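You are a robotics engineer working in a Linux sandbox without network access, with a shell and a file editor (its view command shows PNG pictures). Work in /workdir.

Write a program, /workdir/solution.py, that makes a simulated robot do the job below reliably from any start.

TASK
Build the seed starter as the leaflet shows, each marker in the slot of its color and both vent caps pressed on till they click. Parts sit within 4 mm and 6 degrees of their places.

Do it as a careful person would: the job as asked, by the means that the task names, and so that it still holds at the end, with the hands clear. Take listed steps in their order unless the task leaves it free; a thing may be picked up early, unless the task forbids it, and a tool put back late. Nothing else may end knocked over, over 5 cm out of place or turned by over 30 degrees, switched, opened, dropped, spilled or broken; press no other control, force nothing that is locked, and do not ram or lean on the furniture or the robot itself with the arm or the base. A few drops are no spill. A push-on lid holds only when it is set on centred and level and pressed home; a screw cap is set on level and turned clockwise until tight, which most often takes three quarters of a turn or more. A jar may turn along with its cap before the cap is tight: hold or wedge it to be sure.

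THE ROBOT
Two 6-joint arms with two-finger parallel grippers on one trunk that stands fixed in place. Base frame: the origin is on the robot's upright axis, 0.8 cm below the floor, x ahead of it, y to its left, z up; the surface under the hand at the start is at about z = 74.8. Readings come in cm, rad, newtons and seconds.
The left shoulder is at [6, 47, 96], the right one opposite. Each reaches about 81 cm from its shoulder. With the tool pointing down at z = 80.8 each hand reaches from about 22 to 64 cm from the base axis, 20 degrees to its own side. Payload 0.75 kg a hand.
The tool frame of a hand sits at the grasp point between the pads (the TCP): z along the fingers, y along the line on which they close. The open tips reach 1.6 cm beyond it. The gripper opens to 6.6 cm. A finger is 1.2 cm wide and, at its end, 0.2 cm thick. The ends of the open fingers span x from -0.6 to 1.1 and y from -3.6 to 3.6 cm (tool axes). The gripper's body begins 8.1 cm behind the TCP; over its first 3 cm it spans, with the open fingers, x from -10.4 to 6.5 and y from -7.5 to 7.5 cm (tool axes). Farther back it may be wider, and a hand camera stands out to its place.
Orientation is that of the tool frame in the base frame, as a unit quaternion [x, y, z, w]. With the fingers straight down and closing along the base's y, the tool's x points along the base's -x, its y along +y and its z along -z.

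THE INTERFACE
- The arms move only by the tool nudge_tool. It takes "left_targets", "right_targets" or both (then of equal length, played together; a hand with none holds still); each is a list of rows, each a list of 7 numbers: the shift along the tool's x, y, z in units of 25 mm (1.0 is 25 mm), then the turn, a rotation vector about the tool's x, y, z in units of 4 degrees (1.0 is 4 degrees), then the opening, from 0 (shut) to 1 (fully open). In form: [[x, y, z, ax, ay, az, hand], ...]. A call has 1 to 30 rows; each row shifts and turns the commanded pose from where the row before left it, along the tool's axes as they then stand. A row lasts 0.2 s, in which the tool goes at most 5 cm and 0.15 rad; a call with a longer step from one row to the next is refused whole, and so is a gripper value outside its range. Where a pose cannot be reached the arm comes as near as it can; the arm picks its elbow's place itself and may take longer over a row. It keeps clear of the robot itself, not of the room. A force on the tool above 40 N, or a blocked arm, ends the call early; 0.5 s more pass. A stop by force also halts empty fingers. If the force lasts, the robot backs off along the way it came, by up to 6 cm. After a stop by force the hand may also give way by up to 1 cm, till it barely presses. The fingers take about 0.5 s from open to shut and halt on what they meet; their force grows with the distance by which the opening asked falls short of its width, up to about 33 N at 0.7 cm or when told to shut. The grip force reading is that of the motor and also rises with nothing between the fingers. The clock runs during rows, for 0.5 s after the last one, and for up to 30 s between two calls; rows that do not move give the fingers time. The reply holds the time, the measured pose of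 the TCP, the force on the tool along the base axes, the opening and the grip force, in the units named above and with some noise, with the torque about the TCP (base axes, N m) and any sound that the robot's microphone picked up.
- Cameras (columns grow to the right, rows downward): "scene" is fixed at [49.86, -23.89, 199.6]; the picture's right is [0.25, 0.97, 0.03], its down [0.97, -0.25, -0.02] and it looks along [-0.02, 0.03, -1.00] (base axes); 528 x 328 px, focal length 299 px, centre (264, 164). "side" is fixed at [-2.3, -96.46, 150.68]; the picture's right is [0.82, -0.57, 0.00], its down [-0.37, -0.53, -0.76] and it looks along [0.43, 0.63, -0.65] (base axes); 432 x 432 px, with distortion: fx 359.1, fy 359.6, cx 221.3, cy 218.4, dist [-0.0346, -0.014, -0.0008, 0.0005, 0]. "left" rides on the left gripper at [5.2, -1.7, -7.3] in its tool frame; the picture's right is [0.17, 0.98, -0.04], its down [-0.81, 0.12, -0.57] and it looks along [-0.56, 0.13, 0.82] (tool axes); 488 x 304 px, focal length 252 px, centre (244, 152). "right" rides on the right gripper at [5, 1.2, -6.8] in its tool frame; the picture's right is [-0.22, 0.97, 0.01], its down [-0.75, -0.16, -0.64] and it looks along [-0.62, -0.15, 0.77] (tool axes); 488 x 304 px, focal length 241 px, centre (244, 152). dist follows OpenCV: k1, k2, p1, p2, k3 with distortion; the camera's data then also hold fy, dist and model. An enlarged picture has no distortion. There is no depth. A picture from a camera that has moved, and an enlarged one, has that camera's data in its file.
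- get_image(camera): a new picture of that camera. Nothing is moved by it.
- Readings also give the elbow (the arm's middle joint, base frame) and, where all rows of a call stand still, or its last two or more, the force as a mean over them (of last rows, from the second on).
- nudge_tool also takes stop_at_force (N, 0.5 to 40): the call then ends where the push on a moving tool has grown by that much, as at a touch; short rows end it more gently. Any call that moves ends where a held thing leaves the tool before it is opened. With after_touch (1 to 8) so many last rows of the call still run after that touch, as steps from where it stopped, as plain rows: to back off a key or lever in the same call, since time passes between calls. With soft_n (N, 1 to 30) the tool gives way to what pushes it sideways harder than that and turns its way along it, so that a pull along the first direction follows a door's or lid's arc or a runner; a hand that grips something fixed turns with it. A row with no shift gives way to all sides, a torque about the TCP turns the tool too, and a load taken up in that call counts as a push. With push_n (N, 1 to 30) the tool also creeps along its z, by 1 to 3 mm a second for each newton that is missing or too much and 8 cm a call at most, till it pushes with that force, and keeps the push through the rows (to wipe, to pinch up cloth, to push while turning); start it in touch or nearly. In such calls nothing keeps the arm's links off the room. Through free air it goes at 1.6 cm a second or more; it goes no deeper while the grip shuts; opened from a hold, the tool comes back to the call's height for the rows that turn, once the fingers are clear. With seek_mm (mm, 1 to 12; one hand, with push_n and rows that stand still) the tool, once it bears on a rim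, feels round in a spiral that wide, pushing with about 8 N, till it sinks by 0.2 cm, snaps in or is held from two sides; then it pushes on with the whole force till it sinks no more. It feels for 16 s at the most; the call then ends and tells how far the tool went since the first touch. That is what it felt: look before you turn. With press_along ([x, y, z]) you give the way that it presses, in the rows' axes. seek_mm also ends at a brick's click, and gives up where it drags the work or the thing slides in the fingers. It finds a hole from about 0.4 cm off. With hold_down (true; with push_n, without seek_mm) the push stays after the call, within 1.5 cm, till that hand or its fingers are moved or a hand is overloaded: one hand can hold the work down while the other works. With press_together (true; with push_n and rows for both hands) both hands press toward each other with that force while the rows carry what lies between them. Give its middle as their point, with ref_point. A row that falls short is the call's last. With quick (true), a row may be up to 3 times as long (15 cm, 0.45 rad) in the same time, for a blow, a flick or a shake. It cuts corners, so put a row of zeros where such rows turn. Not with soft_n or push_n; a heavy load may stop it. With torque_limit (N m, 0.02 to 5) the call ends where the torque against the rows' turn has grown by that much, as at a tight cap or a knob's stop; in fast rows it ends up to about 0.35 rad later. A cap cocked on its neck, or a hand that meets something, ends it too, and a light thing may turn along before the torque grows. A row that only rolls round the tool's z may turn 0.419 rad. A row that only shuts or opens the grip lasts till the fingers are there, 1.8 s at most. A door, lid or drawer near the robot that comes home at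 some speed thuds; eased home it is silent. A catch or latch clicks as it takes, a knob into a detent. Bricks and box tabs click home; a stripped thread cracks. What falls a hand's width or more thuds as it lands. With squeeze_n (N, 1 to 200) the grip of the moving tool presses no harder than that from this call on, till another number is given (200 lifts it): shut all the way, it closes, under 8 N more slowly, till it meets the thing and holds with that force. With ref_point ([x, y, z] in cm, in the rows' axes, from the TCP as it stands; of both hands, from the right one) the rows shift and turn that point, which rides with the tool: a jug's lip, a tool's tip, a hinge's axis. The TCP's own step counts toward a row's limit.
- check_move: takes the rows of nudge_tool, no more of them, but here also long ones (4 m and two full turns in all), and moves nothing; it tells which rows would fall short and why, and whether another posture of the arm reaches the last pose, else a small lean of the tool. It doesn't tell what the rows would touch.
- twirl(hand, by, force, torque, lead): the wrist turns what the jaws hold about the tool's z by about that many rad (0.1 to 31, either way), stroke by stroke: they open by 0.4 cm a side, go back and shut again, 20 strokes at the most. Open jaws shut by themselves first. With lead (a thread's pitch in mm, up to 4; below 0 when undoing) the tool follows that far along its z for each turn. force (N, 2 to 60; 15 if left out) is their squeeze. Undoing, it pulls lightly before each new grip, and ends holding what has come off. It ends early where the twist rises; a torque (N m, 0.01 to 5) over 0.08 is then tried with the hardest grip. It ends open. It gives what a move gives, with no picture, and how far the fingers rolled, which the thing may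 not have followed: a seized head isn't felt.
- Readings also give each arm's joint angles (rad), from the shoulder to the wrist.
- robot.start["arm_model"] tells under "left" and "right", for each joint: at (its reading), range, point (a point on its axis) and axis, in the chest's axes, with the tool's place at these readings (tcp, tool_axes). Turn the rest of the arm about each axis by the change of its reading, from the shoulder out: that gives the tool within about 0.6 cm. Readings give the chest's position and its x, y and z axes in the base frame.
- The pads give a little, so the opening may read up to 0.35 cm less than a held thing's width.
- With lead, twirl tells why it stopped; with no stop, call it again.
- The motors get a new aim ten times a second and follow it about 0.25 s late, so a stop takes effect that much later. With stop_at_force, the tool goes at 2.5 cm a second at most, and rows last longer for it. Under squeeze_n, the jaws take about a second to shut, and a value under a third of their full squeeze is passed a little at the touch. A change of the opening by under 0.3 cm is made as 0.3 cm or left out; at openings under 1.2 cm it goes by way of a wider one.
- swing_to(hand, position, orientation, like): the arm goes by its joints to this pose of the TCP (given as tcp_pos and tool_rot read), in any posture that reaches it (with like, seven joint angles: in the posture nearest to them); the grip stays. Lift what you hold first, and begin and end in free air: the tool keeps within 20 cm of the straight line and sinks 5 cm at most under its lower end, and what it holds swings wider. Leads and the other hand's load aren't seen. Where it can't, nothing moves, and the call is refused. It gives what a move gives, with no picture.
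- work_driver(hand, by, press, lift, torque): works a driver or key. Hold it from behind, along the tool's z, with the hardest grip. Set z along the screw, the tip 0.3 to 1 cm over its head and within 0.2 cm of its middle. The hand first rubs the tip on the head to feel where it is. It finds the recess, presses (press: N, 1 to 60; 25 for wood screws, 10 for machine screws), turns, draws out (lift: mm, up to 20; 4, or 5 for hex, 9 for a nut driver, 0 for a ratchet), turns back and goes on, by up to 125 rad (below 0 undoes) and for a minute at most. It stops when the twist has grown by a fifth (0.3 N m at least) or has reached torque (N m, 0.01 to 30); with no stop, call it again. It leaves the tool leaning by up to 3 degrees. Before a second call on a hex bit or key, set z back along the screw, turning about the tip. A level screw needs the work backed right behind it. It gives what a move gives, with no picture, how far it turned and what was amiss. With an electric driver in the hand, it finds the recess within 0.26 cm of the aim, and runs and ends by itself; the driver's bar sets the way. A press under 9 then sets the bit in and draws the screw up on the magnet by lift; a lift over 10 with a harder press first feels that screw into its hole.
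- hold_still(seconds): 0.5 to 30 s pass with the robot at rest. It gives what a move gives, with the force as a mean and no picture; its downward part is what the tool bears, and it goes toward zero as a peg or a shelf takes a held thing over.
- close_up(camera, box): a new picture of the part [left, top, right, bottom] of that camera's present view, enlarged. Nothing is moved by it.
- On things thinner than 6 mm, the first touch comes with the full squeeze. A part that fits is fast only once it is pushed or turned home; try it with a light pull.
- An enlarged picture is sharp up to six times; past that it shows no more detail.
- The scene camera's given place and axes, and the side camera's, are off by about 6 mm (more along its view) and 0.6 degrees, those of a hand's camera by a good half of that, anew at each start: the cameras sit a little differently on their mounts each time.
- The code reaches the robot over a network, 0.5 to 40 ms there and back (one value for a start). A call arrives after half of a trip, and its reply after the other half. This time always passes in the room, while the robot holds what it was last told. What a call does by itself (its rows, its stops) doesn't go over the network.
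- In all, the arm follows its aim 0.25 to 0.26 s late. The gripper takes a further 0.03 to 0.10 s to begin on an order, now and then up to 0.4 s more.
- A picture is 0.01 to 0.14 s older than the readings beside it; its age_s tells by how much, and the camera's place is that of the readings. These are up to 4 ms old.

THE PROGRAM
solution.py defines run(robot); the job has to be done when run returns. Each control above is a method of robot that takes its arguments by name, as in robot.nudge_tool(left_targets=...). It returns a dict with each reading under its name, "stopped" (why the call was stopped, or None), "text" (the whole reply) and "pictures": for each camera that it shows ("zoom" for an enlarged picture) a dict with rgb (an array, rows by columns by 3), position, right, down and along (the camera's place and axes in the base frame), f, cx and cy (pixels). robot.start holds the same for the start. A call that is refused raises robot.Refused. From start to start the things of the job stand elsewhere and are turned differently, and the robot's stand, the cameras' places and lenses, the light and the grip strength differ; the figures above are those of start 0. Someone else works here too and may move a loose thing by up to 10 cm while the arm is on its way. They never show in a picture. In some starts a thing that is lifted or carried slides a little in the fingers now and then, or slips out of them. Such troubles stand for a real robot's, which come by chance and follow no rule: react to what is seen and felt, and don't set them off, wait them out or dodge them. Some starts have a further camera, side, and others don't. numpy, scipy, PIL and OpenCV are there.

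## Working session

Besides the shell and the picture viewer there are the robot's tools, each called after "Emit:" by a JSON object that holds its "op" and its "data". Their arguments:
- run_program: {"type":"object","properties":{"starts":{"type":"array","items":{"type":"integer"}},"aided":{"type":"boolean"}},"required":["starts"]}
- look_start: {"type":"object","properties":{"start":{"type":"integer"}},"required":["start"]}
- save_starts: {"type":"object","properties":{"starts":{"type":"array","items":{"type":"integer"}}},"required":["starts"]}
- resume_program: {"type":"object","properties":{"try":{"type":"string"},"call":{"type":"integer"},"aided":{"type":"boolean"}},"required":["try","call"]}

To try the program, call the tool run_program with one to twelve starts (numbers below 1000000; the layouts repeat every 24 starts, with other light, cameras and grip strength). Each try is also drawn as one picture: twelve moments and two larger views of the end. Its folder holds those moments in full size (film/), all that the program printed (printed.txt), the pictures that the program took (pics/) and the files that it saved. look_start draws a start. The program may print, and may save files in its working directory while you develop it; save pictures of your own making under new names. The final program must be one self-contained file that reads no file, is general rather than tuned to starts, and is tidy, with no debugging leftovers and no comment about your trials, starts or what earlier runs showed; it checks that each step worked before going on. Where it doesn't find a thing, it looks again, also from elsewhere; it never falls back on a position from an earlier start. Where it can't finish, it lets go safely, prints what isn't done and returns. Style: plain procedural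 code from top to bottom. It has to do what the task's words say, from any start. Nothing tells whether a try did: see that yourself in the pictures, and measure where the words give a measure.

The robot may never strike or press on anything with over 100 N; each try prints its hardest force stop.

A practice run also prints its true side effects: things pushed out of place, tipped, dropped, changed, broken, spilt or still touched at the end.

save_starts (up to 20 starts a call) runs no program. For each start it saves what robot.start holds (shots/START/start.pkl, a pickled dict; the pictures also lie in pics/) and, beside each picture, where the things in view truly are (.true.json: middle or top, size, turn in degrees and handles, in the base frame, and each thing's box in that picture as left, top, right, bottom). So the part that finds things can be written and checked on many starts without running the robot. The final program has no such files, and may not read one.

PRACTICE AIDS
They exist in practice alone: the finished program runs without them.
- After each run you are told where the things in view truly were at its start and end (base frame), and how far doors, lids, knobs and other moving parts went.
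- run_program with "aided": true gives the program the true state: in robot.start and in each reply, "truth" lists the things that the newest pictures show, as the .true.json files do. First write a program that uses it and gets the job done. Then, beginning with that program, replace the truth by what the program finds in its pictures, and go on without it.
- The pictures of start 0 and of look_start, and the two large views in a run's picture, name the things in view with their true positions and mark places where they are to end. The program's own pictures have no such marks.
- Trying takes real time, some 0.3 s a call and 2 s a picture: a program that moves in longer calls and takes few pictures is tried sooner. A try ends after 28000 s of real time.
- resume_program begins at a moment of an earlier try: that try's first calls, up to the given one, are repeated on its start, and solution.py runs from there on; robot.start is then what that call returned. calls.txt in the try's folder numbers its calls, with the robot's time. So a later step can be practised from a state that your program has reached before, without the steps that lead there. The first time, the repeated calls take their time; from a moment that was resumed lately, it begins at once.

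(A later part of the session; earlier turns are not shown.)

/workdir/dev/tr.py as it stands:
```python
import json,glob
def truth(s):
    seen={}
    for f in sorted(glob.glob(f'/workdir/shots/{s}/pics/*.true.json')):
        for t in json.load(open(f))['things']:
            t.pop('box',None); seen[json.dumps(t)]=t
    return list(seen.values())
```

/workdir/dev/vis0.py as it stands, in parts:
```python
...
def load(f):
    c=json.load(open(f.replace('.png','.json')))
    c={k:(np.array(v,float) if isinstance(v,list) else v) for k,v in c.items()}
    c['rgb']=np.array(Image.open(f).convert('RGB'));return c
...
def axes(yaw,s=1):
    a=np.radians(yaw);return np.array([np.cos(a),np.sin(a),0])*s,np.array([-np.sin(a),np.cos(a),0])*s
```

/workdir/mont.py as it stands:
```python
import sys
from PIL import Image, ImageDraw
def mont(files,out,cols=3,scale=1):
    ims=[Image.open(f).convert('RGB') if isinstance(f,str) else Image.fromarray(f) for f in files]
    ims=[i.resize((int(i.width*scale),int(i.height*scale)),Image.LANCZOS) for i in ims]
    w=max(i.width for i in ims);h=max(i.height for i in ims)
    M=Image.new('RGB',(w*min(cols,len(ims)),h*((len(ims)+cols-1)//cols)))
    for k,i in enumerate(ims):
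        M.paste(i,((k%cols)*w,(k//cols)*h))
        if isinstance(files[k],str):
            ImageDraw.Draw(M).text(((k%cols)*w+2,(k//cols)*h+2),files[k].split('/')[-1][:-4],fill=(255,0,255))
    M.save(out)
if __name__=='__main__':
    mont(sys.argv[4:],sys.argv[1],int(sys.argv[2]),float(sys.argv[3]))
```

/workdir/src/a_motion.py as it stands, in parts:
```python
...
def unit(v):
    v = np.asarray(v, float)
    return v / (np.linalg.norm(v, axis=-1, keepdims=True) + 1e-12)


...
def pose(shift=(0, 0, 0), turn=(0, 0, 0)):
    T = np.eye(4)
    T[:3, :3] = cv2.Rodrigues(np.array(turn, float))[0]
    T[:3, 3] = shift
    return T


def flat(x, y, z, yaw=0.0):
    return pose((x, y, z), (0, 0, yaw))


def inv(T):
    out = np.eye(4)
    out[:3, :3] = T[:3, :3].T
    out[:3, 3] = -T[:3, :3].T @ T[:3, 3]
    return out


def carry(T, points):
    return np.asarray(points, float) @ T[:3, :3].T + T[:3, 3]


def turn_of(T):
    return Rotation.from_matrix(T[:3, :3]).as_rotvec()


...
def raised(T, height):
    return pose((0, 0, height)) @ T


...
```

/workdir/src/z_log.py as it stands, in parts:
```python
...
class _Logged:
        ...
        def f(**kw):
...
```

View /workdir/pics/a.png

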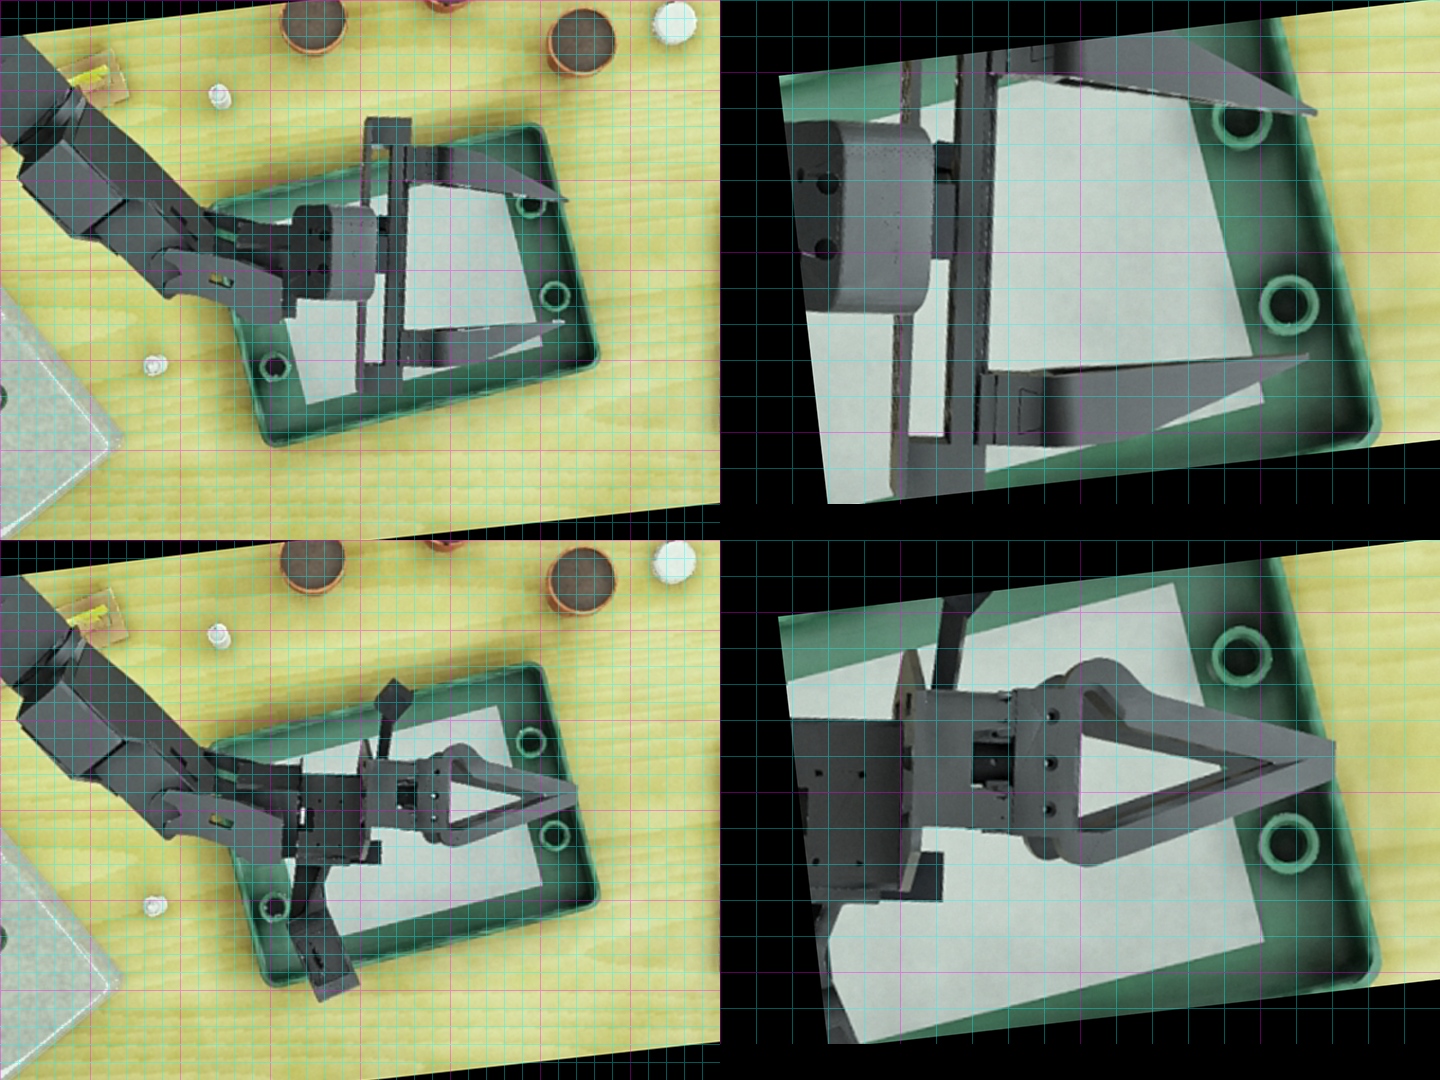

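```bash
cd /workdir && cat > src/c_vision.py <<'E'
# ---------------------------------------------------------------- fitting shapes to pictures

def make_picture(data):
    u, _, vt = np.linalg.svd(np.column_stack([data["right"], data["down"], data["along"]]))
    place = pose(data["position"])
    place[:3, :3] = u @ vt
    rgb = np.asarray(data["rgb"], np.float32)
    return {"rgb": rgb, "hue": colour_space(cv2.GaussianBlur(rgb, (0, 0), 0.7)), "tones": {}, "screens": [],
            "f": data["f"], "centre": np.array([data["cx"], data["cy"]]) - 0.5, "read": place, "place": place}


def colour_space(rgb):
    """Red against green, yellow against blue, and a little lightness, all in logarithms."""
    return np.log(np.asarray(rgb, np.float32) + 12) @ np.float32([[1, 0.4, 0.15], [-1, 0.4, 0.15], [0, -0.8, 0.15]])


def likeness(picture, tone):
    if tone not in picture["tones"]:
        colour, weight = TONES[tone]
        picture["tones"][tone] = -np.linalg.norm((picture["hue"] - colour_space(colour)) * np.float32([1, 1, weight]), axis=-1)
    return picture["tones"][tone]


def project(picture, points):
    seen = carry(inv(picture["place"]), points)
    return picture["centre"] + picture["f"] * seen[..., :2] / np.maximum(seen[..., 2:], 0.3)


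def ray_hit(picture, pixels, height):
    rays = np.insert((np.asarray(pixels, float) - picture["centre"]) / picture["f"], 2, 1, axis=-1) @ picture["place"][:3, :3].T
    return picture["place"][:3, 3] + rays * (height - picture["place"][2, 3]) / rays[..., 2:]


def sample(image, pixels):
    pixels = pixels.astype(np.float32)
    return cv2.remap(image, pixels[..., 0], pixels[..., 1], cv2.INTER_LINEAR, borderMode=cv2.BORDER_REPLICATE)


def within(picture, pixels, margin=3):
    return ((pixels > margin) & (pixels < np.array(picture["rgb"].shape[1::-1]) - 1 - margin)).all(-1)


def silhouette(picture, T, corners):
    """Outline of a convex piece: its corners in order, their pixels, and the outward normals of its sides."""
    corners = corners[carry(inv(picture["place"]) @ T, corners)[:, 2] > 0.8]
    if len(corners) < 3:
        return None
    pixels = project(picture, carry(T, corners))
    order = cv2.convexHull(pixels.astype(np.float32), returnPoints=False)[:, 0]
    sides = np.roll(pixels[order], -1, 0) - pixels[order]
    return corners[order], pixels[order], unit(sides[:, ::-1] * [1, -1])


def outside(outline, pixels):
    return (pixels @ outline[2].T - (outline[1] * outline[2]).sum(1)).max(-1)


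def hide(picture, shape, T):
    """Note that this shape stands in front of whatever else is sought in the picture."""
    picture["screens"] += filter(None, (silhouette(picture, T, part["corners"]) for part in shape))


def trace(picture, shape, T, spacing=5.0):
    """Points along the visible edges of a shape: place in the shape, pixel, outward normal, index of the piece."""
    outlines = [silhouette(picture, T, part["corners"]) for part in shape]
    eye = carry(inv(T), picture["place"][:3, 3])
    found = [(np.zeros((0, 3)), np.zeros((0, 2)), np.zeros((0, 2)), np.zeros(0, int))]
    for index, (part, outline) in enumerate(zip(shape, outlines)):
        if outline is None or part["tone"] is None:
            continue
        corners, pixels, normals = outline
        run = np.r_[0, np.cumsum(np.linalg.norm(np.roll(pixels, -1, 0) - pixels, axis=1))]
        count = int(np.clip(run[-1] / spacing, 10, 400))
        at = np.interp((np.arange(count) + 0.5) / count * run[-1], run, np.arange(len(run)))
        side = np.minimum(at.astype(int), len(corners) - 1)
        points = corners[side] + (np.roll(corners, -1, 0) - corners)[side] * (at - side)[:, None]
        pixels = project(picture, carry(T, points))
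        keep = within(picture, pixels)
        if not keep.any():
            continue
        for other, cover in zip(shape, outlines):
            if other is not part and cover is not None and other["rank"] >= max(part["rank"], 1):
                if other["facing"] is None or (eye - other["corners"][0]) @ other["facing"] > 0:
                    keep &= outside(cover, pixels) > 0.7
        if part["through"] and outlines[index + part["through"]] is not None:
            keep &= outside(outlines[index + part["through"]], pixels) < 0.2
        for screen in picture["screens"]:
            keep &= outside(screen, pixels) > picture["f"] / 100
        found.append((points[keep], pixels[keep], normals[side][keep], np.full(keep.sum(), index)))
    return [np.concatenate(column) for column in zip(*found)]


def find_edges(picture, shape, pixels, normals, pieces, reach):
    """How far out along each normal the piece's tone ends, and how sharply."""
    steps = np.arange(-reach - 2.5, reach + 2.6, 0.5)
    lines = pixels[:, None] + steps[:, None] * normals[:, None]
    tones = np.array([part["tone"] for part in shape])[pieces]
    profile = np.zeros(lines.shape[:2], np.float32)
    for tone in set(tones):
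        profile[tones == tone] = sample(likeness(picture, tone), lines[tones == tone])
    fall = profile[:, 2:-8] - profile[:, 8:-2]
    best = np.argmax(np.sqrt(np.maximum(fall, 0)) * np.exp(-0.4 * (steps[5:-5] / reach) ** 2), axis=1)
    rows, near = np.arange(len(best)), best[:, None] + np.arange(11)
    colours = sample(picture["rgb"], lines[rows[:, None], near])
    change = (np.diff(colours, axis=1) * unit(colours[:, 8] - colours[:, 2])[:, None]).sum(-1).clip(1e-3) ** 2
    return (change * (steps[near[:, :-1]] + 0.25)).sum(1) / change.sum(1), fall[rows, best]


def fit(pictures, shape, T, slack, reaches=(6, 3, 2), guess=None):
    """Pull a shape's edges onto the pictures. slack: how far it may be from guess, along and about its own axes."""
    guess = T if guess is None else guess
    prior = np.diag(np.array(slack, float) ** -2)
    result = {"pose": T, "share": 0.0, "count": 0, "weight": np.zeros((6, 6))}
    for reach in reaches:
        slopes, gaps, widths, falls = [], [], [], []
        for picture in pictures:
            points, pixels, normals, pieces = trace(picture, shape, T)
            if len(points):
                view = inv(picture["place"]) @ T
                seen = carry(view, points)
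                zoom = picture["f"] / seen[:, 2]
                gap, fall = find_edges(picture, shape, pixels, normals, pieces, round(reach * max(1, np.median(zoom) / 35)))
                push = np.c_[normals, -(normals * seen[:, :2]).sum(1) / seen[:, 2]] * zoom[:, None] @ view[:3, :3]
                slopes.append(np.c_[push, np.cross(points, push)])
                gaps.append(gap), widths.append(0.4 + 0.012 * zoom), falls.append(fall)
        if sum(map(len, gaps)) < 8:
            return dict(result, share=0.0, count=0)
        slopes, gaps, widths, falls = map(np.concatenate, (slopes, gaps, widths, falls))
        sharp = np.clip(falls / SHARP_EDGE - 0.5, 0, 1)
        step = np.zeros(6)
        for loose in (reach, reach / 2, reach / 3, reach / 4):
            miss = (gaps - slopes @ step) / widths
            trust = sharp / (1 + (miss / max(1.0, loose)) ** 2) ** 1.5 / widths ** 2
            trust *= min(0.5, 40 / (sharp.sum() + 1))
            weight = slopes.T @ (slopes * trust[:, None])
            step = np.linalg.solve(weight + prior, slopes.T @ (trust * gaps) + prior @ twist(inv(T) @ guess))
        T = T @ pose(step[:3], step[3:])
        matched = (abs(miss) < 2) & (falls > SHARP_EDGE)
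        result = {"pose": T, "share": matched.mean(), "count": matched.sum(), "weight": weight}
    return result


def search(picture, shape, T, radius, turns=(0.0,), axis=2):
    """Coarse search: slide the shape by up to radius across one of its axes and try some turns about that axis."""
    view = inv(picture["place"]) @ T
    points = trace(picture, shape, T, 12)[0]
    middle = points.mean(0) if len(points) else shape[0]["corners"].mean(0)
    zoom = picture["f"] / np.linalg.norm(carry(view, middle))
    count = int(np.clip(radius * zoom / 1.5, 2, 14))
    blur = max(1.0, 0.6 * radius * zoom / count)
    grid = np.mgrid[-count:count + 1, -count:count + 1].reshape(2, -1).T / count
    grid = grid[(grid ** 2).sum(1) < 1.1]
    shifts = np.insert(grid * radius, axis, 0, axis=1) @ T[:3, :3].T
    slopes = {}
    for tone in {part["tone"] for part in shape} - {None}:
        soft = cv2.GaussianBlur(likeness(picture, tone), (0, 0), blur)
        slopes[tone] = np.dstack(np.gradient(soft)[::-1]) * np.float32(-2.5 * blur)
    best, best_score = T, 0.0
    for turn in turns:
        turned = T @ pose(middle, turn * np.eye(3)[axis]) @ pose(-middle)
        points, _, normals, pieces = trace(picture, shape, turned, 12)
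        if len(points) < 6:
            continue
        pixels = project(picture, carry(turned, points)[:, None] + shifts)
        tones = np.array([part["tone"] for part in shape])[pieces]
        fall = np.zeros(pixels.shape[:2])
        for tone in set(tones):
            fall[tones == tone] = (sample(slopes[tone], pixels[tones == tone]) * normals[tones == tone, None]).sum(-1)
        score = (fall / (abs(fall) + 0.15) * within(picture, pixels)).mean(0) * (1 - 0.15 * (grid ** 2).sum(1))
        if score.max() > best_score:
            best, best_score = pose(shifts[score.argmax()]) @ turned, score.max()
    return best


E
cat > src/b_shapes.py <<'E'
# ---------------------------------------------------------------- shapes, as convex pieces

TONES = {
    "pale": ((240, 245, 255), 0.0), "white": ((255, 255, 255), 1.0), "dark": ((0, 0, 0), 1.0),
    "bright": ((900, 850, 600), 1.0), "green": ((0, 110, 45), 0.0), "clay": ((200, 55, 25), 0.2),
    "red": ((200, 0, 5), 0.0), "yellow": ((225, 210, 0), 0.0), "lime": ((30, 190, 15), 0.0),
    "orange": ((250, 110, 0), 0.0), "pink": ((255, 130, 220), 0.0), "blue": ((20, 90, 240), 0.0),
}
SHARP_EDGE = 0.06


def twist(T):
    return np.r_[T[:3, 3], turn_of(T)]


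def piece(corners, tone, rank=1, facing=None, through=0):
    """A piece hides edges of no higher rank (rank 0 hides none); with facing, only seen from that side.

    With through, the piece is one mouth of a hole and shows only inside the piece that many places on.
    """
    return {"corners": np.asarray(corners, float), "tone": tone, "rank": rank, "facing": facing, "through": through}


def lathe(profile, x=0.0, y=0.0):
    angles = np.linspace(0, 2 * np.pi, 36, endpoint=False)
    return np.array([(x + r * np.cos(a), y + r * np.sin(a), z) for r, z in profile for a in angles])


def block(half_x, half_y, heights, x=0.0, y=0.0, rounding=0.0):
    corners = []
    for sx, sy, z in itertools.product((1, -1), (1, -1), heights):
        for a in np.linspace(0, np.pi / 2, 4 if rounding else 1):
            corners.append((x + sx * (half_x - rounding + rounding * np.cos(a)), y + sy * (half_y - rounding + rounding * np.sin(a)), z))
        corners += [(x + sx * u, y + sy * half_y, z) for u in np.arange(1.5, half_x - 2, 3)]
        corners += [(x + sx * half_x, y + sy * v, z) for v in np.arange(1.5, half_y - 2, 3)]
    return np.array(corners)


E
cat > dev/dims.py <<'E'
import sys,glob,json,pickle;sys.path[:0]=['/workdir/dev','/workdir']
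exec(''.join(open('/workdir/src/'+f).read() for f in('a_motion.py','b_shapes.py','c_vision.py')))
from PIL import Image
from mont import mont
np.set_printoptions(precision=3,suppress=True,linewidth=170)
def loadpic(f):
    d=json.load(open(f[:-3]+'json'));d['rgb']=np.array(Image.open(f).convert('RGB'));return make_picture(d)
def scaled(shape,s): return [dict(p,corners=p['corners']*s) for p in shape]
def draw(pic,items,k=1):
    im=cv2.resize(pic['rgb'].astype(np.uint8),None,fx=k,fy=k,interpolation=cv2.INTER_CUBIC)
    for shape,T in items:
        for p in trace(pic,shape,T,4/k)[1]:
            u,v=((p+.5)*k-.5).round().astype(int);im[v,u]=(255,0,255)
    return im
def refine(build,g,free,views,s,slack=(2,2,2,.1,.1,.1),rounds=(8,5,3,2),sig=.3):
    """views: list of [pictures, T, scale?]"""
    g=dict(g);g0=np.array([g[k] for k in free])
    for reach in rounds:
        obs=[]
        for v in views:
            sv=v[2] if len(v)>2 else s
            shape=scaled(build(g),sv);r=fit(v[0],shape,v[1],slack,(reach,));v[1]=r['pose'];o=[]
            for pic in v[0]:
                P,px,n,pc=trace(pic,shape,v[1])
                if not len(P):continue
                gap,fall=find_edges(pic,shape,px,n,pc,reach+1);ok=fall>.07;e=px+gap[:,None]*n
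                o+=[(pic,i,e[ok&(pc==i)]) for i in set(pc[ok])]
            obs.append(o)
        def res(v,o,gg,d):
            shape=scaled(build(gg),v[2] if len(v)>2 else s) if not isinstance(gg,list) else gg
            return np.concatenate([outside(silhouette(pic,v[1]@pose(d[:3],d[3:]),shape[i]['corners']),e) for pic,i,e in o])
        Js=[]
        for v,o in zip(views,obs):
            sh=scaled(build(g),v[2] if len(v)>2 else s)
            r0=res(v,o,sh,np.zeros(6))
            Js.append((r0,np.array([(res(v,o,dict(g,**{k:g[k]+.003}),np.zeros(6))-r0)/.003 for k in free]).T,np.array([(res(v,o,sh,1e-3*e)-r0)/1e-3 for e in np.eye(6)]).T))
        n=len(free);N=n+6*len(views);x=np.zeros(N)
        for it in range(6):
            A=np.diag(np.r_[np.full(n,sig**-2),np.tile(np.array(slack,float)**-2,len(views))]);b=np.zeros(N);b[:n]=(g0-[g[k] for k in free])/sig**2;allr=[]
            for j,(r0,Jg,Jp) in enumerate(Js):
                ix=np.r_[:n,n+6*j:n+6*j+6];J=np.c_[Jg,Jp];r=r0+J@x[ix];w=1/(1+(r/max(.6,reach/2))**2);allr.append(r)
                A[np.ix_(ix,ix)]+=J.T@(J*w[:,None]);b[ix]-=J.T@(w*r0)
            x=np.linalg.solve(A,b)
        for k,d in zip(free,x):g[k]+=d
        for j,v in enumerate(views):v[1]=v[1]@pose(x[n+6*j:][:3],x[n+6*j:][3:6])
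    sd=np.sqrt(np.diag(np.linalg.inv(A)))
    print(' '.join('%s=%.3f(%.0f)'%(k,g[k],1000*e) for k,e in zip(free,sd)),'| med',np.round([np.median(abs(r)) for r in allr],2)[:12])
    return g
def P(n,run='012_start0'): return loadpic(glob.glob(f'/workdir/runs/{run}/pics/{n:03d}_*.png')[0])
E
cat > dev/m_finger.py <<'E'
from dims import *
def build(g,w=6.6):
    out=[]
    for s in(1,-1):
        c=[(x,s*(w/2+y),1.6) for x in(g['xa'],g['xb']) for y in(g['y0'],g['y0']+g['t0'])]
        c+=[(x,s*(w/2+y),-3.0) for x in(g['Xa'],g['Xb']) for y in(g['y1'],g['t1'])]
        out.append(piece(c,'dark'))
    return out
g=dict(xa=-.6,xb=.6,y0=0,t0=.2,Xa=-2.2,Xb=2.2,y1=.35,t1=1.9)
views=[]
for s in list(range(24))+[24,25,48,49,1010,500003]:
    st=pickle.load(open(f'/workdir/shots/{s}/start.pkl','rb'))
    for h in('left','right'):
        pic=make_picture(st['pictures'][h]);T=pose(st[h+'_tcp_pos'],Rotation.from_quat(st[h+'_tool_rot']).as_rotvec())
        pic['place']=inv(T)@pic['place'];pic['screens'].append(silhouette(pic,np.eye(4),block(8,12,[-2.5,-2.6],x=-4.8)*[1,1,1])) if 0 else 0
        U=search(pic,build(g),np.eye(4),1.0);r=fit([pic],build(g),U,(.4,.4,.4,.006,.006,.006),(10,6,3,2),guess=np.eye(4))
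        views.append([[pic],r['pose']])
g=refine(build,g,['xa','xb','t0','Xa','Xb','y1','t1'],views,1,(.4,.4,.4,.006,.006,.006),(4,3,2,2))
tw=np.array([twist(v[1]) for v in views]);print(tw.mean(0),tw.std(0))
print(np.array([twist(inv(v[0][0]['place'])@inv(v[1])@v[0][0]['place']) for v in views]).std(0))
mont([draw(v[0][0],[(build(g),v[1])]) for v in views[:6]],'/workdir/pics/a.png',3)
E
python3 dev/m_finger.py
```

```text
xa=-0.228(44) xb=0.766(44) t0=0.258(12) Xa=-2.290(45) Xb=1.585(44) y1=0.639(7) t1=2.539(9) | med [0.19 0.15 0.15 0.27 0.11 0.23 0.25 0.2  0.29 0.14 0.4  0.56]
[ 0.009 -0.035  0.182  0.002 -0.007  0.   ] [0.289 0.276 0.318 0.018 0.009 0.025]
[0.434 0.258 0.364 0.009 0.029 0.012]
```

View /workdir/pics/a.png

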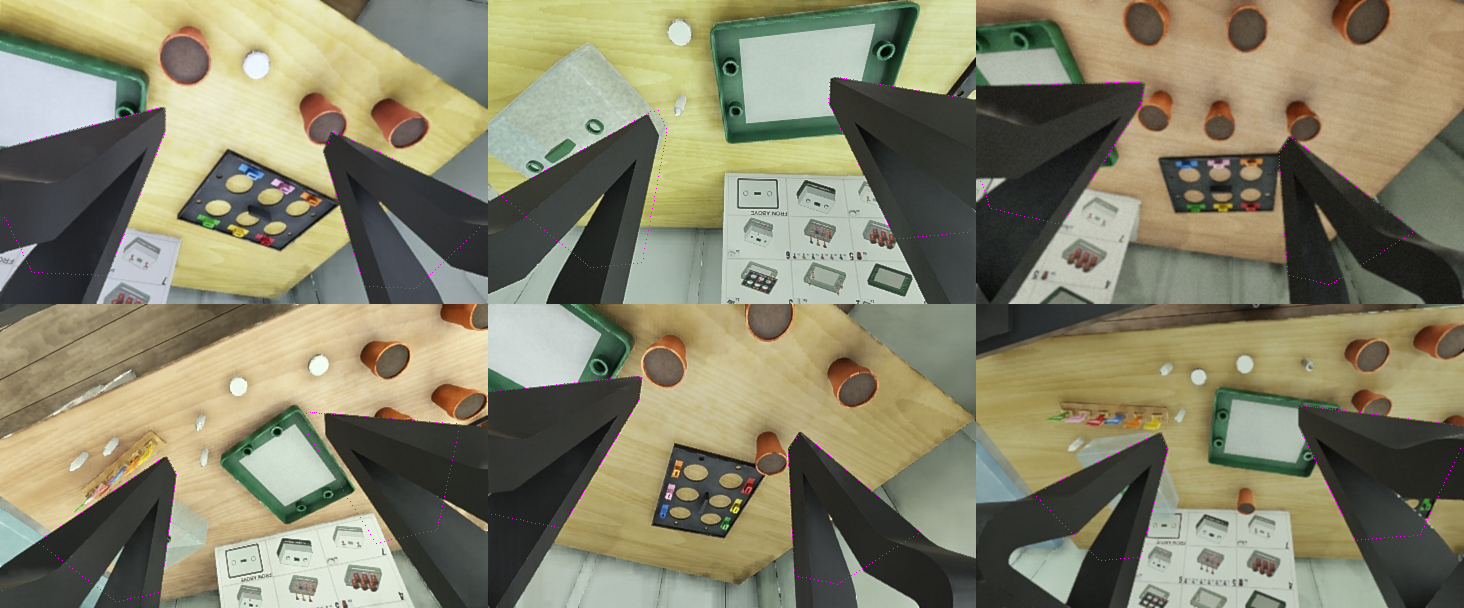

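```bash
cd /workdir && python3 - <<'E'
import re
s=open('dev/dims.py').read()
s=s.replace("rounds=(8,5,3,2),sig=.3):","rounds=(8,5,3,2),sig=.3,anchor=None):")
s=s.replace("r=fit(v[0],shape,v[1],slack,(reach,))","r=fit(v[0],shape,v[1],slack,(reach,),guess=anchor)")
s=s.replace("allr=[]\n","allr=[]\n            if anchor is not None:b[n:]=np.concatenate([twist(inv(v[1])@anchor)/np.array(slack)**2 for v in views])\n")
open('dev/dims.py','w').write(s)
s=open('dev/m_finger.py').read()
s=re.sub(r"        U=search.*\n","        r=max((fit([pic],build(g),search(pic,build(g),pose((0,0,z)),1.0),SL,(6,4,3,2),guess=np.eye(4)) for z in(-.6,0,.6)),key=lambda r:r['count'])\n        sh.append(r['share'])\n",s)
s=s.replace("views=[]","views=[];sh=[];SL=(.4,.4,.4,.006,.006,.006)").replace("g=dict(xa=-.6,xb=.6,y0=0,t0=.2,Xa=-2.2,Xb=2.2,y1=.35,t1=1.9)","g=dict(xa=-.23,xb=.77,y0=0,t0=.25,Xa=-2.2,Xb=1.6,y1=.6,t1=2.5)")
s=s.replace("(.4,.4,.4,.006,.006,.006),(4,3,2,2))","np.array(SL)/2,(4,3,2,2,2),anchor=np.eye(4),sig=1);print(np.round(sh,2))")
open('dev/m_finger.py','w').write(s)
E
python3 dev/m_finger.py
```

```text
xa=-0.122(26) xb=0.872(26) t0=0.173(13) Xa=-1.944(28) Xb=1.679(26) y1=0.538(6) t1=2.535(9) | med [0.16 0.15 0.19 0.11 0.13 0.34 0.23 0.15 0.42 0.17 0.22 0.27]
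[0.68 0.76 0.73 0.82 0.74 0.67 0.7  0.65 0.71 0.69 0.7  0.57 0.75 0.68 0.64 0.69 0.7  0.73 0.57 0.82 0.67 0.78 0.66 0.64 0.71 0.64 0.66 0.6  0.62 0.71 0.68 0.66 0.65
 0.69 0.5  0.74 0.61 0.65 0.65 0.68 0.72 0.83 0.82 0.85 0.6  0.7  0.69 0.72 0.87 0.73 0.7  0.64 0.62 0.67 0.67 0.7  0.8  0.71 0.72 0.8 ]
[-0.001 -0.09  -0.112  0.    -0.    -0.002] [0.272 0.249 0.336 0.004 0.002 0.006]
[0.239 0.201 0.385 0.002 0.003 0.007]
```

```bash
cd /workdir && sed -i "s/\['xa','xb','t0'/['y0','xa','xb','t0'/; s/;print(np.round(sh,2))//" dev/m_finger.py && python3 dev/m_finger.py; cat > dev/m_parts.py <<'E'
from dims import *
S=1.027;Z=74.8
def fingers(w=6.6):
    return [piece([(x,s*(w/2+y),1.6) for x in(-.12,.87) for y in(0,.18)]+[(x,s*(w/2+y),-4.0) for x in(-2.35,1.86) for y in(.65,3)],'dark') for s in(1,-1)]
st=pickle.load(open('/workdir/shots/0/start.pkl','rb'));FT={}
for h in('left','right'):
    pic=make_picture(st['pictures'][h]);T=pose(st[h+'_tcp_pos'],Rotation.from_quat(st[h+'_tool_rot']).as_rotvec());pic['place']=inv(T)@pic['place']
    r=max((fit([pic],fingers(),search(pic,fingers(),pose((0,0,z)),1.0),(.4,.4,.4,.006,.006,.006),(6,4,3,2),guess=np.eye(4)) for z in(-.6,0,.6)),key=lambda r:r['count']);FT[h]=inv(pic['place'])@r['pose']
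def pics(h,*ns):
    out=[P(n) for n in ns]
    for p in out: hide(p,fingers(),p['place']@FT[h])
    return out
def view(h,ns,shape,T,rad=3,turns=(0,)):
    ps=pics(h,*ns)
    r=max((fit(ps[:1],shape,search(ps[0],shape,raised(T,z),rad,turns),(2,2,1,.04,.04,.1),(6,4,3)) for z in(-1,0,1)),key=lambda r:r['count'])
    return [ps,r['pose']]
ims=[]
def show(build,g,views):
    for v in views: ims.append(draw(v[0][-1],[(scaled(build(g),S),v[1])]))
def leg(g): return [piece(lathe([(g['r']-g['c'],0),(g['r'],g['c']),(g['r'],g['h']-g['c']),(g['r']-g['c'],g['h'])]),'pale'),piece(lathe([(g['p'],g['h']-.3),(g['p'],g['ph']),(g['t'],5.2)]),'pale')]
def cap(g): return [piece(lathe([(g['r'],0),(g['r'],g['h']-g['c']),(g['t'],g['h'])]),'pale'),piece(lathe([(g['t'],g['h'])]),'white',2)]
def pot(g): return [piece(lathe([(g['b'],0),(g['m'],g['h'])]),'clay'),piece(lathe([(g['c'],g['h']),(2.5,6.2)]),'clay')]
def marker(g): return [piece(block(g['s'],.15,[.8,g['h']+.2]),'blue'),piece(block(1.5,.15,[g['h'],5.6]),'blue')]
def dome(g): return [piece(block(g['hx'],g['hy'],[8,8+g['hh']],rounding=.3),'green')]+[p for x in(-g['x'],g['x']) for p in(piece(lathe([(g['r'],8),(g['r'],8+g['rh'])],x),'green'),piece(lathe([(g['ri'],8)],x),'pale',2,through=1),piece(lathe([(g['ri'],8+g['rh'])],x),'pale',2,through=-1))]
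def deck(g):
    out=[piece(block(g['fx'],g['fy'],[g['t'],2.6]),None,3)]
    for x,(y,cols) in itertools.product((0,1,2),((1,('red','yellow','lime')),(-1,('orange','pink','blue')))):
        X=(x-1)*g['px'];Y=y*g['sy']
        out+=[piece(lathe([(g['r'],0)],X,y*g['py']),'bright',0,through=1),piece(lathe([(g['r'],g['t'])],X,y*g['py']),'bright',0,through=-1),
              piece(block(g['a'],g['b'],[g['t']],X,Y),cols[x]),piece(block(g['ox'],g['oy'],[g['t'],g['sh']],X,Y,.08),cols[x]),piece(block(g['ix'],g['iy'],[g['sh']],X,Y),'dark',2)]
    out.append(piece(block(g['A'],g['B'],[0,g['rim']]),'dark',0))
    return out
if __name__=='__main__':
    g=dict(r=.675,c=.04,h=4.,p=.38,ph=4.6,t=.12);V=[view('right',(9,10),scaled(leg(g),S),flat(49.6,-38.1,Z)),view('right',(39,40),scaled(leg(g),S),flat(20.7,-38.3,Z))]
    g=refine(leg,g,list(g),V,S,(2,2,1,.02,.02,.01));show(leg,g,V)
    g=dict(r=1.6,c=.25,h=1.4,t=1.35);V=[view('right',n,scaled(cap(g),S),flat(38.8,-33.9,Z),4) for n in((15,16),(21,22))]
    g=refine(cap,g,['c','h','t'],V,S,(2,2,1,.02,.02,.01));show(cap,g,V);print([v[1][:3,3] for v in V])
    g=dict(b=1.75,m=2.25,h=5.,c=2.5);V=[view('left',n,scaled(pot(g),S),flat(43.5,18.4,Z)) for n in((76,77),(84,85))]
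    g=refine(pot,g,list(g),V,S,(2,2,1,.02,.02,.01));show(pot,g,V)
    g=dict(s=.6,h=3.4);V=[view('right',n,scaled(marker(g),S),flat(27.5,-43.3,Z+.8,-np.pi/2)) for n in((27,28),(33,34))]
    g=refine(marker,g,list(g),V,S,(2,2,1,.05,.05,.1));show(marker,g,V)
    g=dict(hx=2.2,hy=.7,hh=2.2,x=6.7,r=1.15,ri=.8,rh=.9);V=[view('right',n,scaled(dome(g),S),flat(49.4,-56.4,Z,1.88),4,(-.1,-.05,0,.05,.1)) for n in((45,46),(51,52),(56,57),(62,63))]
    g=refine(dome,g,[k for k in g if k!='x'],V,S,(2,2,1,.05,.05,.1));show(dome,g,V);print([v[1][:3,3] for v in V])
    g=dict(fx=2.5,fy=.4,t=.4,px=6.8,py=3.6,sy=7.2,r=2.37,a=2.3,b=.7,ox=1.05,oy=.55,sh=1.7,ix=.75,iy=.25,A=12.5,B=9,rim=.9)
    V=[view('left',n,scaled(deck(g),S),flat(66.4,16.3,Z,np.radians(-112)),3,(-.1,-.05,0,.05,.1)) for n in((90,91),(96,97,98),(103,104,105),(111,112,113),(118,119,120))]
    g=refine(deck,g,[k for k in g if k not in('px','fx','fy')],V,S,rounds=(5,4,3,2));show(deck,g,V);ims.append(draw(V[0][0][0],[(scaled(deck(g),S),V[0][1])]))
    mont(ims,'/workdir/pics/a.png',4)
E
python3 dev/m_parts.py
```

```text
y0=-0.103(6) xa=0.044(27) xb=0.999(26) t0=0.154(12) Xa=-1.740(33) Xb=1.871(28) y1=0.416(11) t1=2.236(19) | med [0.13 0.14 0.17 0.11 0.14 0.3  0.16 0.14 0.39 0.19 0.19 0.2 ]
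[ 0.    -0.089 -0.353  0.    -0.    -0.002] [0.266 0.265 0.325 0.003 0.002 0.006]
[0.254 0.193 0.377 0.002 0.003 0.006]
r=0.697(11) c=0.059(57) h=3.968(80) p=0.423(13) ph=4.584(75) t=0.156(48) | med [0.13 0.11]
c=0.129(50) h=1.385(14) t=1.540(8) | med [0.54 0.44]
[array([ 40.39 , -33.44 ,  75.259]), array([ 39.302, -34.66 ,  74.962])]
b=1.847(15) m=2.251(13) h=4.755(43) c=2.494(12) | med [0.12 0.17]
s=0.593(5) h=3.390(10) | med [0.14 0.12]
hx=1.977(9) hy=0.716(6) hh=1.721(18) r=1.015(6) ri=0.800(300) rh=0.593(14) | med [0.38 0.26 0.19 0.61]
[array([ 48.504, -55.955,  74.894]), array([ 48.746, -55.014,  76.704]), array([ 48.136, -55.65 ,  75.317]), array([ 45.889, -56.895,  75.659])]
t=0.503(3) py=3.590(5) sy=7.170(6) r=2.372(2) a=2.215(2) b=0.619(1) ox=0.966(2) oy=0.499(2) sh=1.662(3) ix=0.656(2) iy=0.198(1) A=12.488(15) B=8.967(7) rim=1.111(9) | med [0.25 0.36 0.25 0.46 0.32]
```

View /workdir/pics/a.png

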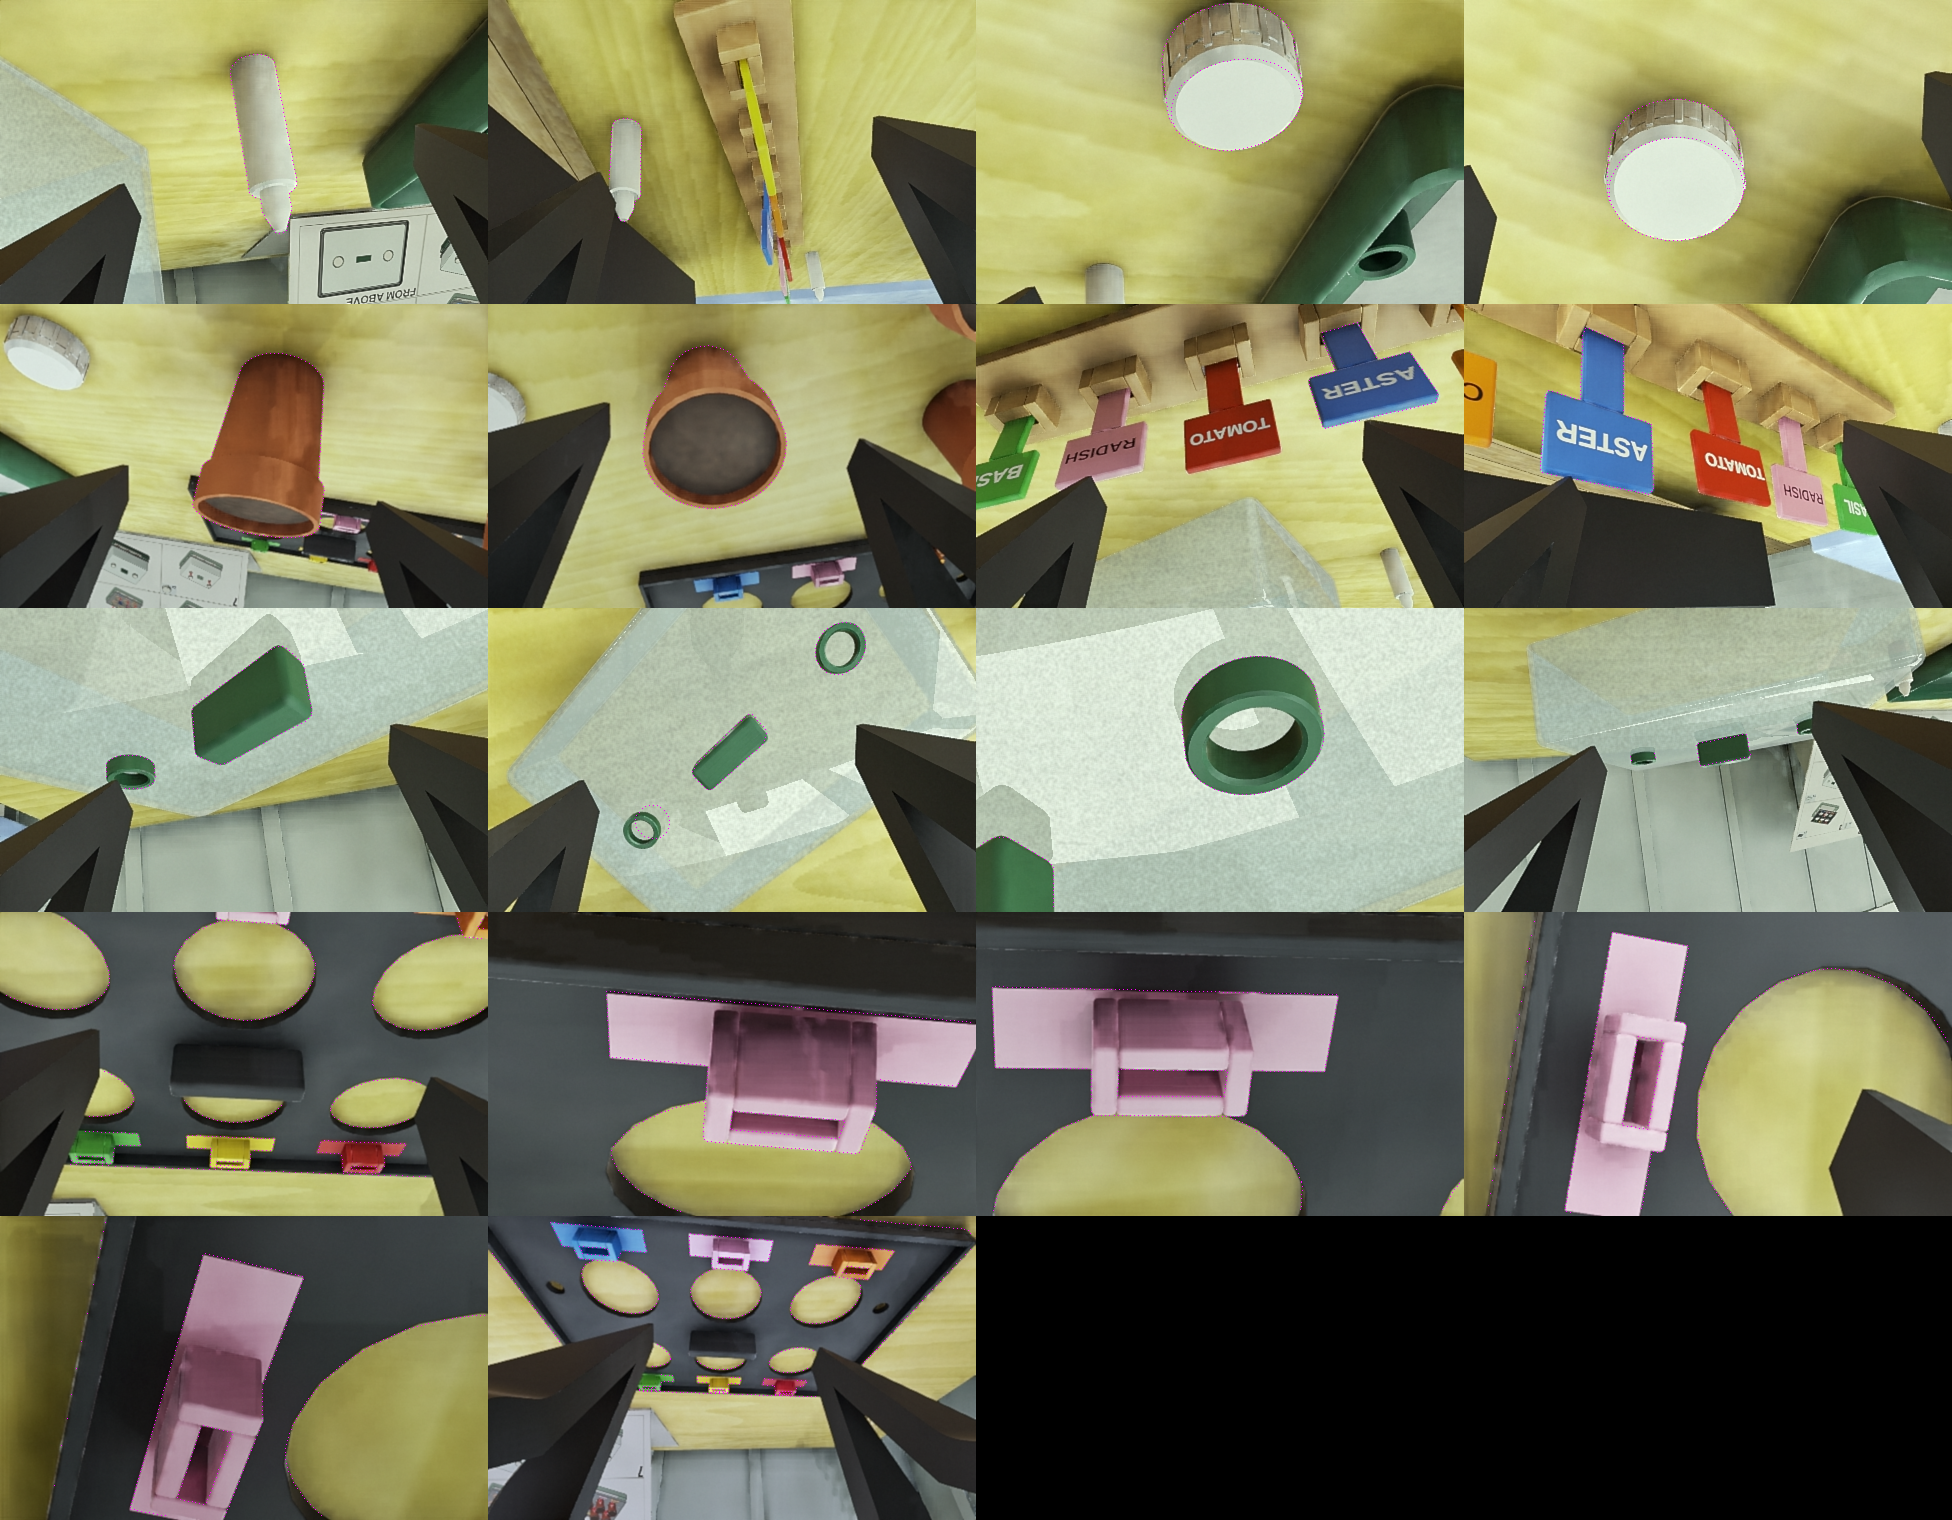

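```bash
cd /workdir && cat > dev/s1.py <<'E'
from dims import *
from tr import truth
def stitch(tiles,table=74.3):
    place=pose(tiles[0]['read'][:3,3]);place[:3,:3]=[[0,1,0],[1,0,0],[0,0,-1]]
    rows,cols=np.mgrid[12:90:.1,-85:65:.1].astype(np.float32)
    rgb=np.zeros(rows.shape+(3,),np.float32)
    ground=np.dstack([rows,cols,np.full_like(rows,table)])
    for t in tiles:
        px=project(t,ground);m=within(t,px,0);rgb[m]=sample(t['rgb'],px)[m]
    return dict(rgb=rgb.astype(np.uint8),position=place[:3,3],right=place[:3,0],down=place[:3,1],along=place[:3,2],f=10*(place[2,3]-table),cx=.5+10*(place[1,3]+85),cy=.5+10*(place[0,3]-12))
if __name__=='__main__':
    M={}
    for s in range(24,48):
        d=glob.glob(f'/workdir/runs/01[01]_start{s}')[0]
        M[s]=stitch([loadpic(f) for f in [sorted(glob.glob(d+'/pics/*scene.png'))[-1]]+sorted(glob.glob(d+'/pics/*zoom.png'))])
    pickle.dump(M,open('/workdir/dev/M.pkl','wb'))
E
cat > dev/s2.py <<'E'
from dims import *
from tr import truth
M=pickle.load(open('/workdir/dev/M.pkl','rb'));ims=[]
for s,d in M.items():
    p=make_picture(d);T=truth(s%24);h=p['hue']
    u,v=project(p,T[0]['centre']).astype(int);white=np.median(h[v-30:v+30,u-30:u+30],(0,1))
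    tab=np.median(h[230:560:4,300:1250:4],(0,1))
    ax=(tab-white)[:2];pale=(tab[:2]-h[...,:2])@ax/(ax@ax)
    lp=[]
    for t in T:
        if t['name']=='deck leg':
            u,v=project(p,t['centre']).astype(int);lp.append(cv2.blur(pale,(7,7))[v-25:v+25,u-25:u+25].max())
    print(s,white.round(2),(tab-white).round(2),np.round(lp,1))
    ims.append(cv2.resize(np.dstack([(h[...,0]-tab[0])*600+128,pale*160+70,(h[...,2]-tab[2])*400+128]).clip(0,255).astype(np.uint8),None,fx=.32,fy=.32,interpolation=cv2.INTER_AREA))
mont(ims,'/workdir/pics/a.png',4)
E
python3 dev/s1.py; python3 dev/s2.py
```

```text
24 [-0.02 -0.04  2.43] [ 0.13  0.17 -0.09] [0.9 0.9 0.9 0.9]
25 [-0.03 -0.05  2.47] [ 0.06  0.21 -0.13] [0.8 0.8 0.8 0.8]
26 [-0.11 -0.02  2.4 ] [ 0.05  0.19 -0.07] [1.1 0.9 0.9 0.9]
27 [-0.1 -0.   2.4] [ 0.03  0.26 -0.07] [1. 1. 1. 1.]
28 [-0.01  0.01  2.4 ] [ 0.13  0.22 -0.07] [1. 1. 1. 1.]
29 [-0.09 -0.03  2.5 ] [ 0.02  0.16 -0.09] [0.9 0.8 0.9 0.9]
30 [0.06 0.02 2.41] [ 0.05  0.15 -0.  ] [0.9 0.9 0.9 0.9]
31 [-0.    0.01  2.4 ] [ 0.06  0.27 -0.08] [1. 1. 1. 1.]
32 [-0.03 -0.08  2.4 ] [ 0.1   0.23 -0.04] [0.9 0.9 0.8 0.8]
33 [-0.06 -0.02  2.44] [ 0.08  0.18 -0.03] [1.  0.9 0.9 0.9]
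34 [-0.   -0.04  2.43] [ 0.14  0.18 -0.07] [0.8 0.9 0.9 0.8]
35 [ 0.01 -0.06  2.44] [ 0.06  0.14 -0.1 ] [0.8 0.8 0.8 0.8]
36 [-0.03 -0.06  2.39] [ 0.05  0.19 -0.06] [0.9 0.9 0.9 0.9]
37 [-0.05 -0.01  2.39] [ 0.15  0.22 -0.05] [0.9 0.9 0.9 0.9]
38 [-0.03  0.07  2.4 ] [ 0.08  0.22 -0.08] [1. 1. 1. 1.]
39 [0.01 0.01 2.36] [ 0.1   0.14 -0.08] [0.9 0.9 0.9 1. ]
40 [-0.    0.02  2.41] [ 0.07  0.25 -0.08] [0.9 1.  1.  1. ]
41 [-0.04 -0.01  2.35] [ 0.06  0.15 -0.06] [1.  1.  1.  0.9]
42 [0.03 0.01 2.35] [ 0.1   0.29 -0.11] [0.9 0.9 0.9]
43 [ 0.02 -0.02  2.35] [ 0.06  0.29 -0.03] [0.9 0.9 0.9 0.9]
44 [-0.09 -0.02  2.41] [ 0.1   0.16 -0.12] [0.9 2.3 0.9 0.9]
45 [-0.07 -0.05  2.32] [ 0.08  0.28 -0.11] [0.9 1.3 0.9 0.9]
46 [0.05 0.03 2.36] [ 0.14  0.21 -0.03] [1. 1. 1. 1.]
47 [-0.05  0.    2.38] [ 0.08  0.16 -0.05] [0.9 0.9 0.9 0.9]
```

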